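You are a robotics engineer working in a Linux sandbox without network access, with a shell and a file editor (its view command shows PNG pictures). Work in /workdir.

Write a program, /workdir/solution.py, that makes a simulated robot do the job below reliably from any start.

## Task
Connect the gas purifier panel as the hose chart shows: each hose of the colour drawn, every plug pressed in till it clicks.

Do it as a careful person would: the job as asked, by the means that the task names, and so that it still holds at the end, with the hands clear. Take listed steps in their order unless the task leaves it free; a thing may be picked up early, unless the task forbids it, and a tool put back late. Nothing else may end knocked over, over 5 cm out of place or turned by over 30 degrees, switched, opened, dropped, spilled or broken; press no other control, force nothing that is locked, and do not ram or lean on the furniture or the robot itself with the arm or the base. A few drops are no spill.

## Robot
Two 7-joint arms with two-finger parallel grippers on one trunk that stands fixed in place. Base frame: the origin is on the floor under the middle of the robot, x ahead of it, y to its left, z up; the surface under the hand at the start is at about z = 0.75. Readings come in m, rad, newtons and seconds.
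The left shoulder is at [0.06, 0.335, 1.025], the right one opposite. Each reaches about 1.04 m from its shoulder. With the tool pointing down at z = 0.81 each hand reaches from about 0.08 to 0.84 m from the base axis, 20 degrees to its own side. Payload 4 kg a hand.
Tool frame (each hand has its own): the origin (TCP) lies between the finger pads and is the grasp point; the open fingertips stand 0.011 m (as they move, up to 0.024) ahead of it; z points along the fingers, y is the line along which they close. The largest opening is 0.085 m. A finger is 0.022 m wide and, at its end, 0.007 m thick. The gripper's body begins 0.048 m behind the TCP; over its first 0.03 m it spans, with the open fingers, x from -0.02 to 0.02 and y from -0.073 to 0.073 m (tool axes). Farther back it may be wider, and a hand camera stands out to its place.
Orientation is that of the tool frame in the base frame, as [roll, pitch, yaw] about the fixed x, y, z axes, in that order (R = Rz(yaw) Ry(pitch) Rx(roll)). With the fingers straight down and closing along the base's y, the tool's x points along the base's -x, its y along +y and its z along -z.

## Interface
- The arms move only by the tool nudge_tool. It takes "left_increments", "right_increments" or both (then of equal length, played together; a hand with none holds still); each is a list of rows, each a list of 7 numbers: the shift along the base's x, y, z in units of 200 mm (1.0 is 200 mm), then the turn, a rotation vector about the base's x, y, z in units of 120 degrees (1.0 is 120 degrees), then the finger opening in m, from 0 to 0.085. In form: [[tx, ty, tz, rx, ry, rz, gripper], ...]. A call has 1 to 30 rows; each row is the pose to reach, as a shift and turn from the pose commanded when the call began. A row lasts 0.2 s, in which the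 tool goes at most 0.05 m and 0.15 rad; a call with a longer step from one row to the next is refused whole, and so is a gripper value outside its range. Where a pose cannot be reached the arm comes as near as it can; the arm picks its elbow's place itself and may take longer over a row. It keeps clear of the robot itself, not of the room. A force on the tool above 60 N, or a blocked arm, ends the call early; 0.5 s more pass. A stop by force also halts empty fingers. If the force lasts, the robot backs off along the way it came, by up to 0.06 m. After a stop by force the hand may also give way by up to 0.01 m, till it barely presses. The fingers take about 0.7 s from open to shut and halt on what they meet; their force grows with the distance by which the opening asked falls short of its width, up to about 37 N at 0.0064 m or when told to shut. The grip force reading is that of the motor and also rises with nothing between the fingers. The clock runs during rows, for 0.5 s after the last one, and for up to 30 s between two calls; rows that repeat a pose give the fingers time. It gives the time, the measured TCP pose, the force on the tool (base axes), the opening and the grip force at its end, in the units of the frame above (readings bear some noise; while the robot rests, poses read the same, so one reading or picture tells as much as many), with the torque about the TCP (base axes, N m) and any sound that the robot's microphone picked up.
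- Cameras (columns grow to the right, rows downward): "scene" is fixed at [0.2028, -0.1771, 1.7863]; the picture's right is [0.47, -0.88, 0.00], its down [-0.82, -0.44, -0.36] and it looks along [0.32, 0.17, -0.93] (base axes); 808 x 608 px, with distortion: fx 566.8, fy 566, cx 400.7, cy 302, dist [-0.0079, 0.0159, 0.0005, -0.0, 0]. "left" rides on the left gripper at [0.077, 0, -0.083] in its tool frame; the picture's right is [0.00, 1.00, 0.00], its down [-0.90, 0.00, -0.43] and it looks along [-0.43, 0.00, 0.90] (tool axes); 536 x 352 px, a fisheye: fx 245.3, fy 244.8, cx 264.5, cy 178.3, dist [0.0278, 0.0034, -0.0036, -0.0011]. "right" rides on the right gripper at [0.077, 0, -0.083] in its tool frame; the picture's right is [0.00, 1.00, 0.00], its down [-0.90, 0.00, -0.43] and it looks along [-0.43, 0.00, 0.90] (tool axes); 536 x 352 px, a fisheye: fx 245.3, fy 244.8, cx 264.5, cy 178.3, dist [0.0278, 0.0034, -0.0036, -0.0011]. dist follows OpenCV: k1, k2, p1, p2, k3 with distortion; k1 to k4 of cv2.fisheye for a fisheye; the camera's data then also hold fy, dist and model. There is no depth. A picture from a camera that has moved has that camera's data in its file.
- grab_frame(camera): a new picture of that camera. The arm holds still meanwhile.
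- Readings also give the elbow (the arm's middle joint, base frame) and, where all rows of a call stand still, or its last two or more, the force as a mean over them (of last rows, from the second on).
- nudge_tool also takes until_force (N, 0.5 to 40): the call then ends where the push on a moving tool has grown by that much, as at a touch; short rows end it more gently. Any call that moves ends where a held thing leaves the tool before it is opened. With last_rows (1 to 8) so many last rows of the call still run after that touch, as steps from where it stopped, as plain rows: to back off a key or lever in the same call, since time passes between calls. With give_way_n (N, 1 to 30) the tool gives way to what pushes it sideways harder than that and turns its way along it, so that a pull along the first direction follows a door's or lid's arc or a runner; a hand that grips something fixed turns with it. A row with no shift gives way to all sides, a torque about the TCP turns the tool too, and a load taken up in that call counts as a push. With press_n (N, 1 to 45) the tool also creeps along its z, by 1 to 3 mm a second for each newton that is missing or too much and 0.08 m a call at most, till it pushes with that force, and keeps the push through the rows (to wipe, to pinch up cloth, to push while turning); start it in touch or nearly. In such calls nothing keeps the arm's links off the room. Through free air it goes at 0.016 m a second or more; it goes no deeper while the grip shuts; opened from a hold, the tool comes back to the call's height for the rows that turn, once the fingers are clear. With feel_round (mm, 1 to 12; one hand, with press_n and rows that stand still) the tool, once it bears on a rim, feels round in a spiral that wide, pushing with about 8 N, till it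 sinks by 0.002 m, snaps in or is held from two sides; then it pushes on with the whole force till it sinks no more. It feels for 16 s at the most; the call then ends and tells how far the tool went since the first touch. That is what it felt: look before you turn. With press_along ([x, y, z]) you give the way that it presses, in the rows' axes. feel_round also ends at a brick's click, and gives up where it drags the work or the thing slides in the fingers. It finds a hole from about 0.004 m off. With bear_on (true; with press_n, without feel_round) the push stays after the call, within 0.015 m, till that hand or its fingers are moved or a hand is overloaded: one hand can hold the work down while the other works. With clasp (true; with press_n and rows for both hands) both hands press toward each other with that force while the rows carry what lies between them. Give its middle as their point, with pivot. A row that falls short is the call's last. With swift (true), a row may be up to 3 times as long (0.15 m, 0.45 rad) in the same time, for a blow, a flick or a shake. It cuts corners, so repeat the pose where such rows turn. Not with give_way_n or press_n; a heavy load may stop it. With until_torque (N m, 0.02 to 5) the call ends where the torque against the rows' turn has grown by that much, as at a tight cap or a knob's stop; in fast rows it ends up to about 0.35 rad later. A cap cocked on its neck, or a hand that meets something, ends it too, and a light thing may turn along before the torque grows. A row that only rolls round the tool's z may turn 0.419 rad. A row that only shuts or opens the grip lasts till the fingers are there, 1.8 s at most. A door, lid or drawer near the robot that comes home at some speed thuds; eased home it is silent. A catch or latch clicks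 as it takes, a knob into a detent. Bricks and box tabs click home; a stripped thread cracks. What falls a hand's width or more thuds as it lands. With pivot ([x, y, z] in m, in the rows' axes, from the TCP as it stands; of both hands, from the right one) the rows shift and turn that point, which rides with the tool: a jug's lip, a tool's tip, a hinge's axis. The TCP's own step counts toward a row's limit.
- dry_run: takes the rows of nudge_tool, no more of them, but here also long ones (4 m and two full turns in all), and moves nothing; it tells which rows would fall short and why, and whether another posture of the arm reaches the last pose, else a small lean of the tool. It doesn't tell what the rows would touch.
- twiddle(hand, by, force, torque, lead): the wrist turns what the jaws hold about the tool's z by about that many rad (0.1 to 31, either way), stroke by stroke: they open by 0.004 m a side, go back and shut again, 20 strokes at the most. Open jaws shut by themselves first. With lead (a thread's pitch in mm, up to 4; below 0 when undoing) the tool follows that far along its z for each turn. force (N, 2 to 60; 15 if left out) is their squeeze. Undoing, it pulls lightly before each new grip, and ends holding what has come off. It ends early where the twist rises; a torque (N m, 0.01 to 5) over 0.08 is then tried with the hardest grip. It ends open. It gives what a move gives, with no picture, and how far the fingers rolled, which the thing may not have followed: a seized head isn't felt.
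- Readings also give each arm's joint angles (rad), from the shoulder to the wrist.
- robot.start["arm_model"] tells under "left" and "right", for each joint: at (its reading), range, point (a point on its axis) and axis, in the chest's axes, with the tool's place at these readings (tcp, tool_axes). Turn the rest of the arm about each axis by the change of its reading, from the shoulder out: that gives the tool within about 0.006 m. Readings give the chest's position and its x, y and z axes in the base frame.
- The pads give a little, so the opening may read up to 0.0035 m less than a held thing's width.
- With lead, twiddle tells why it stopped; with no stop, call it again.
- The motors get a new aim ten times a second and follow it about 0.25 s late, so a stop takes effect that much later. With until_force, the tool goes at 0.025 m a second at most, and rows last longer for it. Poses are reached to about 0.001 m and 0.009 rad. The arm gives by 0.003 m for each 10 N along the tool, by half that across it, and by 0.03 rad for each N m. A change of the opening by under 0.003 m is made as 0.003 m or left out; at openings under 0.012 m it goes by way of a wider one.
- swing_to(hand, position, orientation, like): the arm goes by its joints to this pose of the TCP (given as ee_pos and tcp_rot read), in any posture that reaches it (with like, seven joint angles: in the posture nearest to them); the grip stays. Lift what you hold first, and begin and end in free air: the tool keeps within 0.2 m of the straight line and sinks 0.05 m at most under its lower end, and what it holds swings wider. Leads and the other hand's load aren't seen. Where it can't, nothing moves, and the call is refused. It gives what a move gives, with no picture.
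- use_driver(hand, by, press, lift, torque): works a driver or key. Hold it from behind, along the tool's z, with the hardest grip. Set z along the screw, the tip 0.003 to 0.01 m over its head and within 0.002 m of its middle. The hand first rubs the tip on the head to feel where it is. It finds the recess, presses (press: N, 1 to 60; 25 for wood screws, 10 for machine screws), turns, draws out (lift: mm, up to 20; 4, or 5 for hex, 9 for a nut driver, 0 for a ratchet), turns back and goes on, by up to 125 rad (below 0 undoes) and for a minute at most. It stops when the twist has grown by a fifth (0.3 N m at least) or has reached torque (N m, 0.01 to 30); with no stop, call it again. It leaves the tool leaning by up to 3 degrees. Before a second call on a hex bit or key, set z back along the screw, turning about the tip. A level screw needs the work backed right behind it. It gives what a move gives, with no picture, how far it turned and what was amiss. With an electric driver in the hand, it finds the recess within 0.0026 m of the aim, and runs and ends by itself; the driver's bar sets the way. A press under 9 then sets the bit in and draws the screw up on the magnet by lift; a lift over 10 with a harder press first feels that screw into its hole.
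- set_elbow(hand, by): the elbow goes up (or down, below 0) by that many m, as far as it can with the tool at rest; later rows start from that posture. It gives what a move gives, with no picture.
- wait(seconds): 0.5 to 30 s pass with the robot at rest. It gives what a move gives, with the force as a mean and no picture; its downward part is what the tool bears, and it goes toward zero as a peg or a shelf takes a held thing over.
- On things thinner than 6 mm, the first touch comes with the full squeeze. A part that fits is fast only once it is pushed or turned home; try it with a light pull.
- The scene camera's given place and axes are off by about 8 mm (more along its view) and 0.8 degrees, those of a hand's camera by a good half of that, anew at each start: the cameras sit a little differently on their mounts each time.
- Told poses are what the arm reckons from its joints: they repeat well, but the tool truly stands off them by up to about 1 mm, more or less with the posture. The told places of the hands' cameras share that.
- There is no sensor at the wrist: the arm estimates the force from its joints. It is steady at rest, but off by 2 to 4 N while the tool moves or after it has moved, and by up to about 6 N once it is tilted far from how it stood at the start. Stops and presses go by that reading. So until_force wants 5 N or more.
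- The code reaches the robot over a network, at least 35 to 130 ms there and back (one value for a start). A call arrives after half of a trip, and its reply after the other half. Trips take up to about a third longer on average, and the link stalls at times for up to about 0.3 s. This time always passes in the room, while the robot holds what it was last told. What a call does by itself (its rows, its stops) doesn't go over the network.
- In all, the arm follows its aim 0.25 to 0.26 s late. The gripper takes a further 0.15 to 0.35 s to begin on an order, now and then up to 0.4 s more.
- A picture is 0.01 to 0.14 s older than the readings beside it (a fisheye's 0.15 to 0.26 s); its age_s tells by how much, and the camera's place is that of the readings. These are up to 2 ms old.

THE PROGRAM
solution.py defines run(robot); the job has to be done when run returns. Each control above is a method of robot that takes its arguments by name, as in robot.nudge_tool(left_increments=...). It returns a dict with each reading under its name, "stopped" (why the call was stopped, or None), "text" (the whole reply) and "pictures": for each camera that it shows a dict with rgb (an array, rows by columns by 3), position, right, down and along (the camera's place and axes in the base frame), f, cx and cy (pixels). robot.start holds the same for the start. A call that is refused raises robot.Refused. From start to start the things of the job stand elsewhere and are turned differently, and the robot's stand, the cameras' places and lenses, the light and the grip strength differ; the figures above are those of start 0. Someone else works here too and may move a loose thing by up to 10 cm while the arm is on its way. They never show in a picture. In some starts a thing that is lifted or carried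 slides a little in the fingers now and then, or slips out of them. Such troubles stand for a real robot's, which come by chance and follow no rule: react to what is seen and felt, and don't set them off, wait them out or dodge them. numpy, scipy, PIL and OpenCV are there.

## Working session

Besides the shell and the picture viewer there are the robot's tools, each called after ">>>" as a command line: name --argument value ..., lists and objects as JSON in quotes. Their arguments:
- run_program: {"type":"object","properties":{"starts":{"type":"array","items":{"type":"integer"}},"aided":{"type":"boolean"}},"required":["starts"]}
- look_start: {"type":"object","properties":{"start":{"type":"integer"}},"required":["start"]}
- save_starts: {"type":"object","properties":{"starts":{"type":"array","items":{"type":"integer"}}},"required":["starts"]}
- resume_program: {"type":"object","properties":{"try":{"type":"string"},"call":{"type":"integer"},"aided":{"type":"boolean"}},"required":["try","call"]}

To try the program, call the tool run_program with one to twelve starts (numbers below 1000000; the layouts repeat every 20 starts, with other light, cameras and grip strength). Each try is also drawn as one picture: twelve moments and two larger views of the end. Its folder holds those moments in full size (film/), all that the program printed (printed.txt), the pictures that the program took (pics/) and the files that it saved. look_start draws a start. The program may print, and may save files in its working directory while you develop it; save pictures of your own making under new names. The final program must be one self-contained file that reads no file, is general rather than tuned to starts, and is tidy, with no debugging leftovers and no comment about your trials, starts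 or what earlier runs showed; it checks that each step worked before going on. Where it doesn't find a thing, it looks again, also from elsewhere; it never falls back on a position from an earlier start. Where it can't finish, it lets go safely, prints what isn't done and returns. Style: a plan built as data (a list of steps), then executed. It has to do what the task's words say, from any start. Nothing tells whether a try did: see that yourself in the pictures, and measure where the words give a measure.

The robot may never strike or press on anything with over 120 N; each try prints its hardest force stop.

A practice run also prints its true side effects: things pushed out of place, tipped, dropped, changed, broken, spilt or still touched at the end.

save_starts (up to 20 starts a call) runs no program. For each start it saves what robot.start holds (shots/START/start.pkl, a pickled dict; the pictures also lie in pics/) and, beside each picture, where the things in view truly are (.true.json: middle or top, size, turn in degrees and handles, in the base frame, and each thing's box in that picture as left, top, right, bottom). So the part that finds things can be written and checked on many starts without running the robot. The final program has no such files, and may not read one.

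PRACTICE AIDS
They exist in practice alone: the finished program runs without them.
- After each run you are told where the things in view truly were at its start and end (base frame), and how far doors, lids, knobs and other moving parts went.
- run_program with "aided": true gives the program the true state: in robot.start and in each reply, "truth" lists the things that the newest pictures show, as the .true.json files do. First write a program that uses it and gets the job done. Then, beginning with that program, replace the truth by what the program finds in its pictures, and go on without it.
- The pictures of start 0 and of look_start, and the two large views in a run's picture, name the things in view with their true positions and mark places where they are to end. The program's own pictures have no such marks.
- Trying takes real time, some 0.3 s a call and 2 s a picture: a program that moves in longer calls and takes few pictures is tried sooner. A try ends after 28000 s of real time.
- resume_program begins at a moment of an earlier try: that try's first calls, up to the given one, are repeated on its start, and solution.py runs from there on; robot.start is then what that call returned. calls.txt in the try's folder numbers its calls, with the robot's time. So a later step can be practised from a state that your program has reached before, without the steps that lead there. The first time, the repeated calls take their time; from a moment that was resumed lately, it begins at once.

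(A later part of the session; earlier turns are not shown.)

View /workdir/v/end.png

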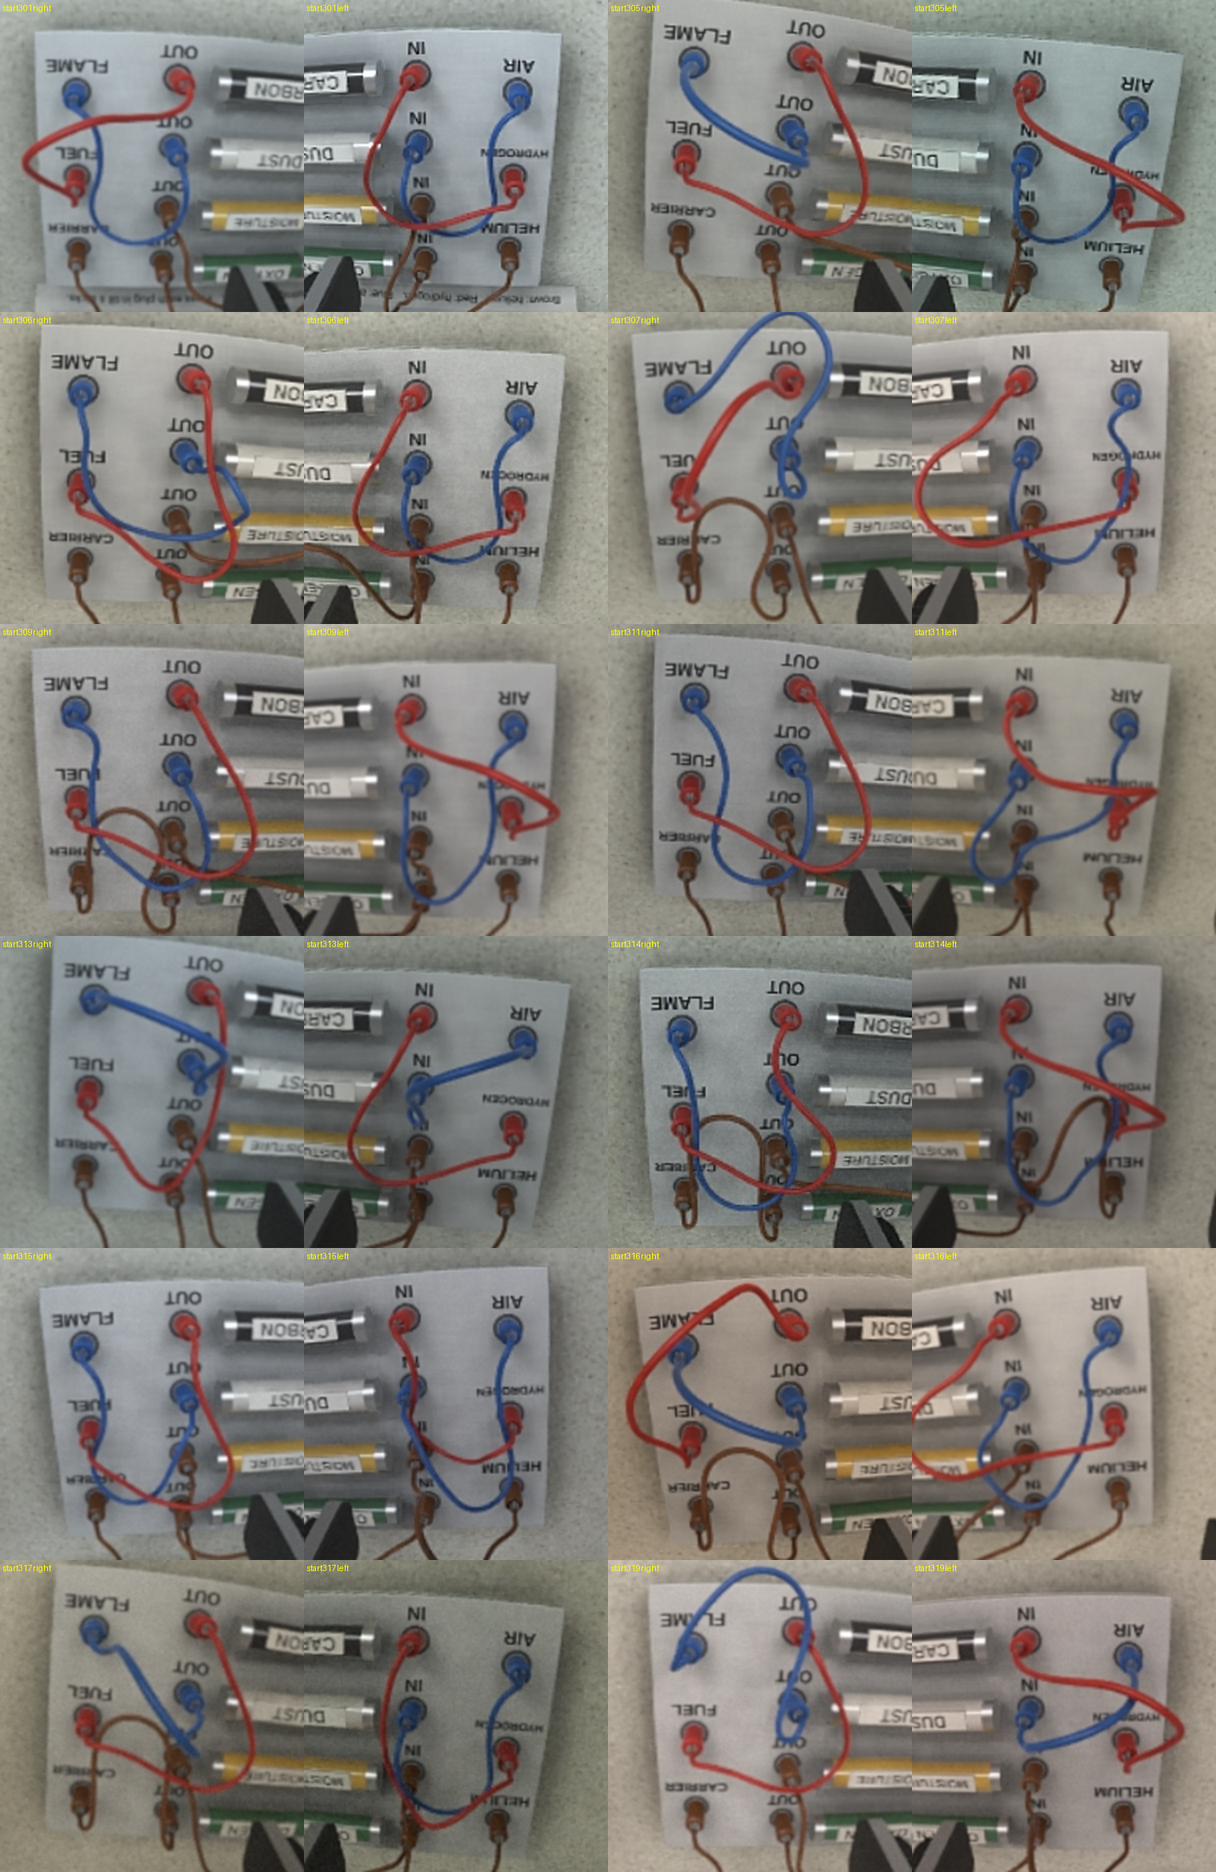

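View /workdir/runs/057_start311/film.png

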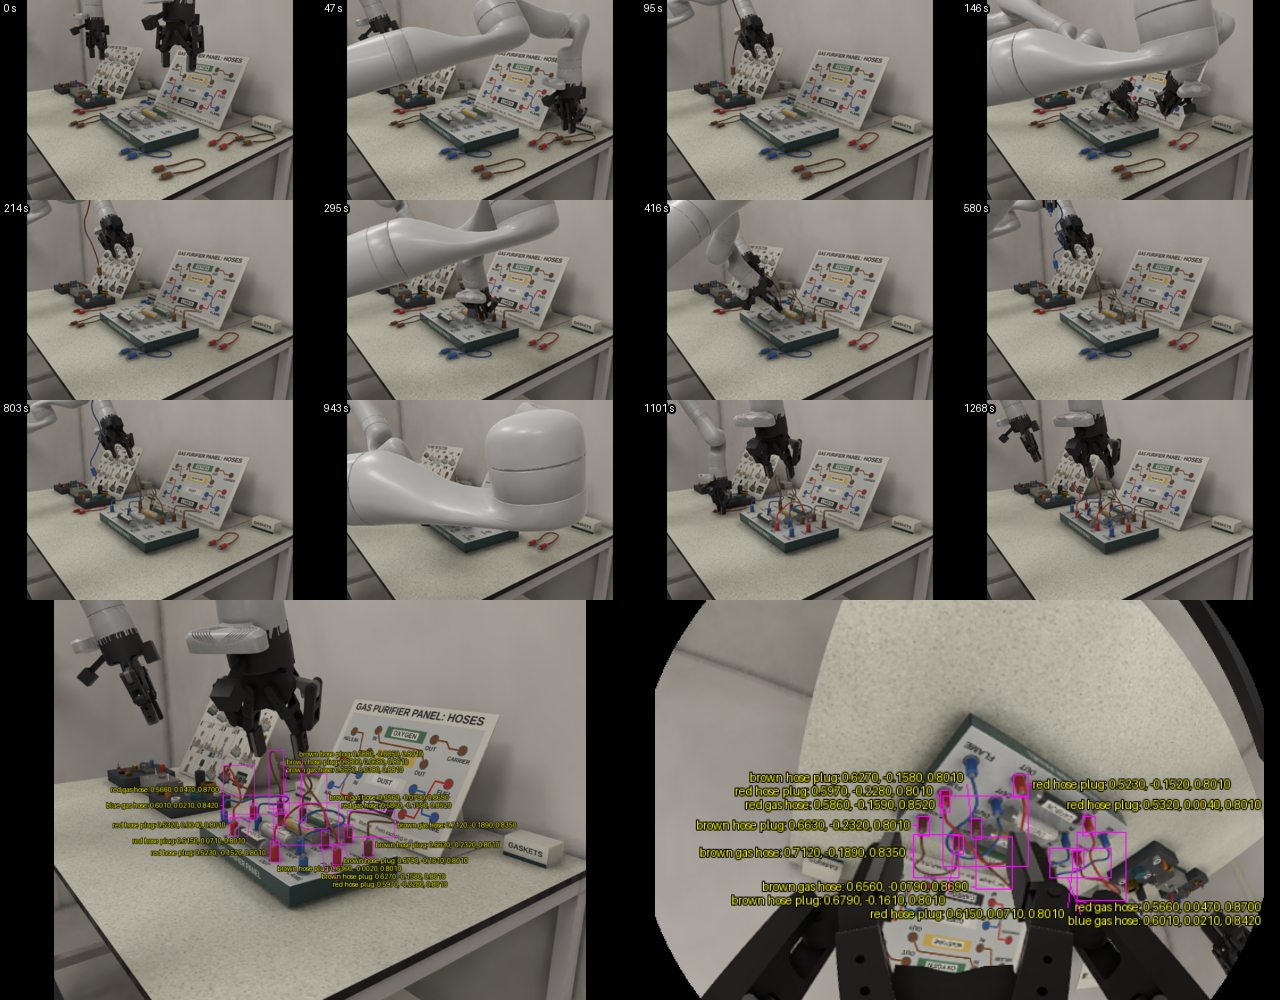

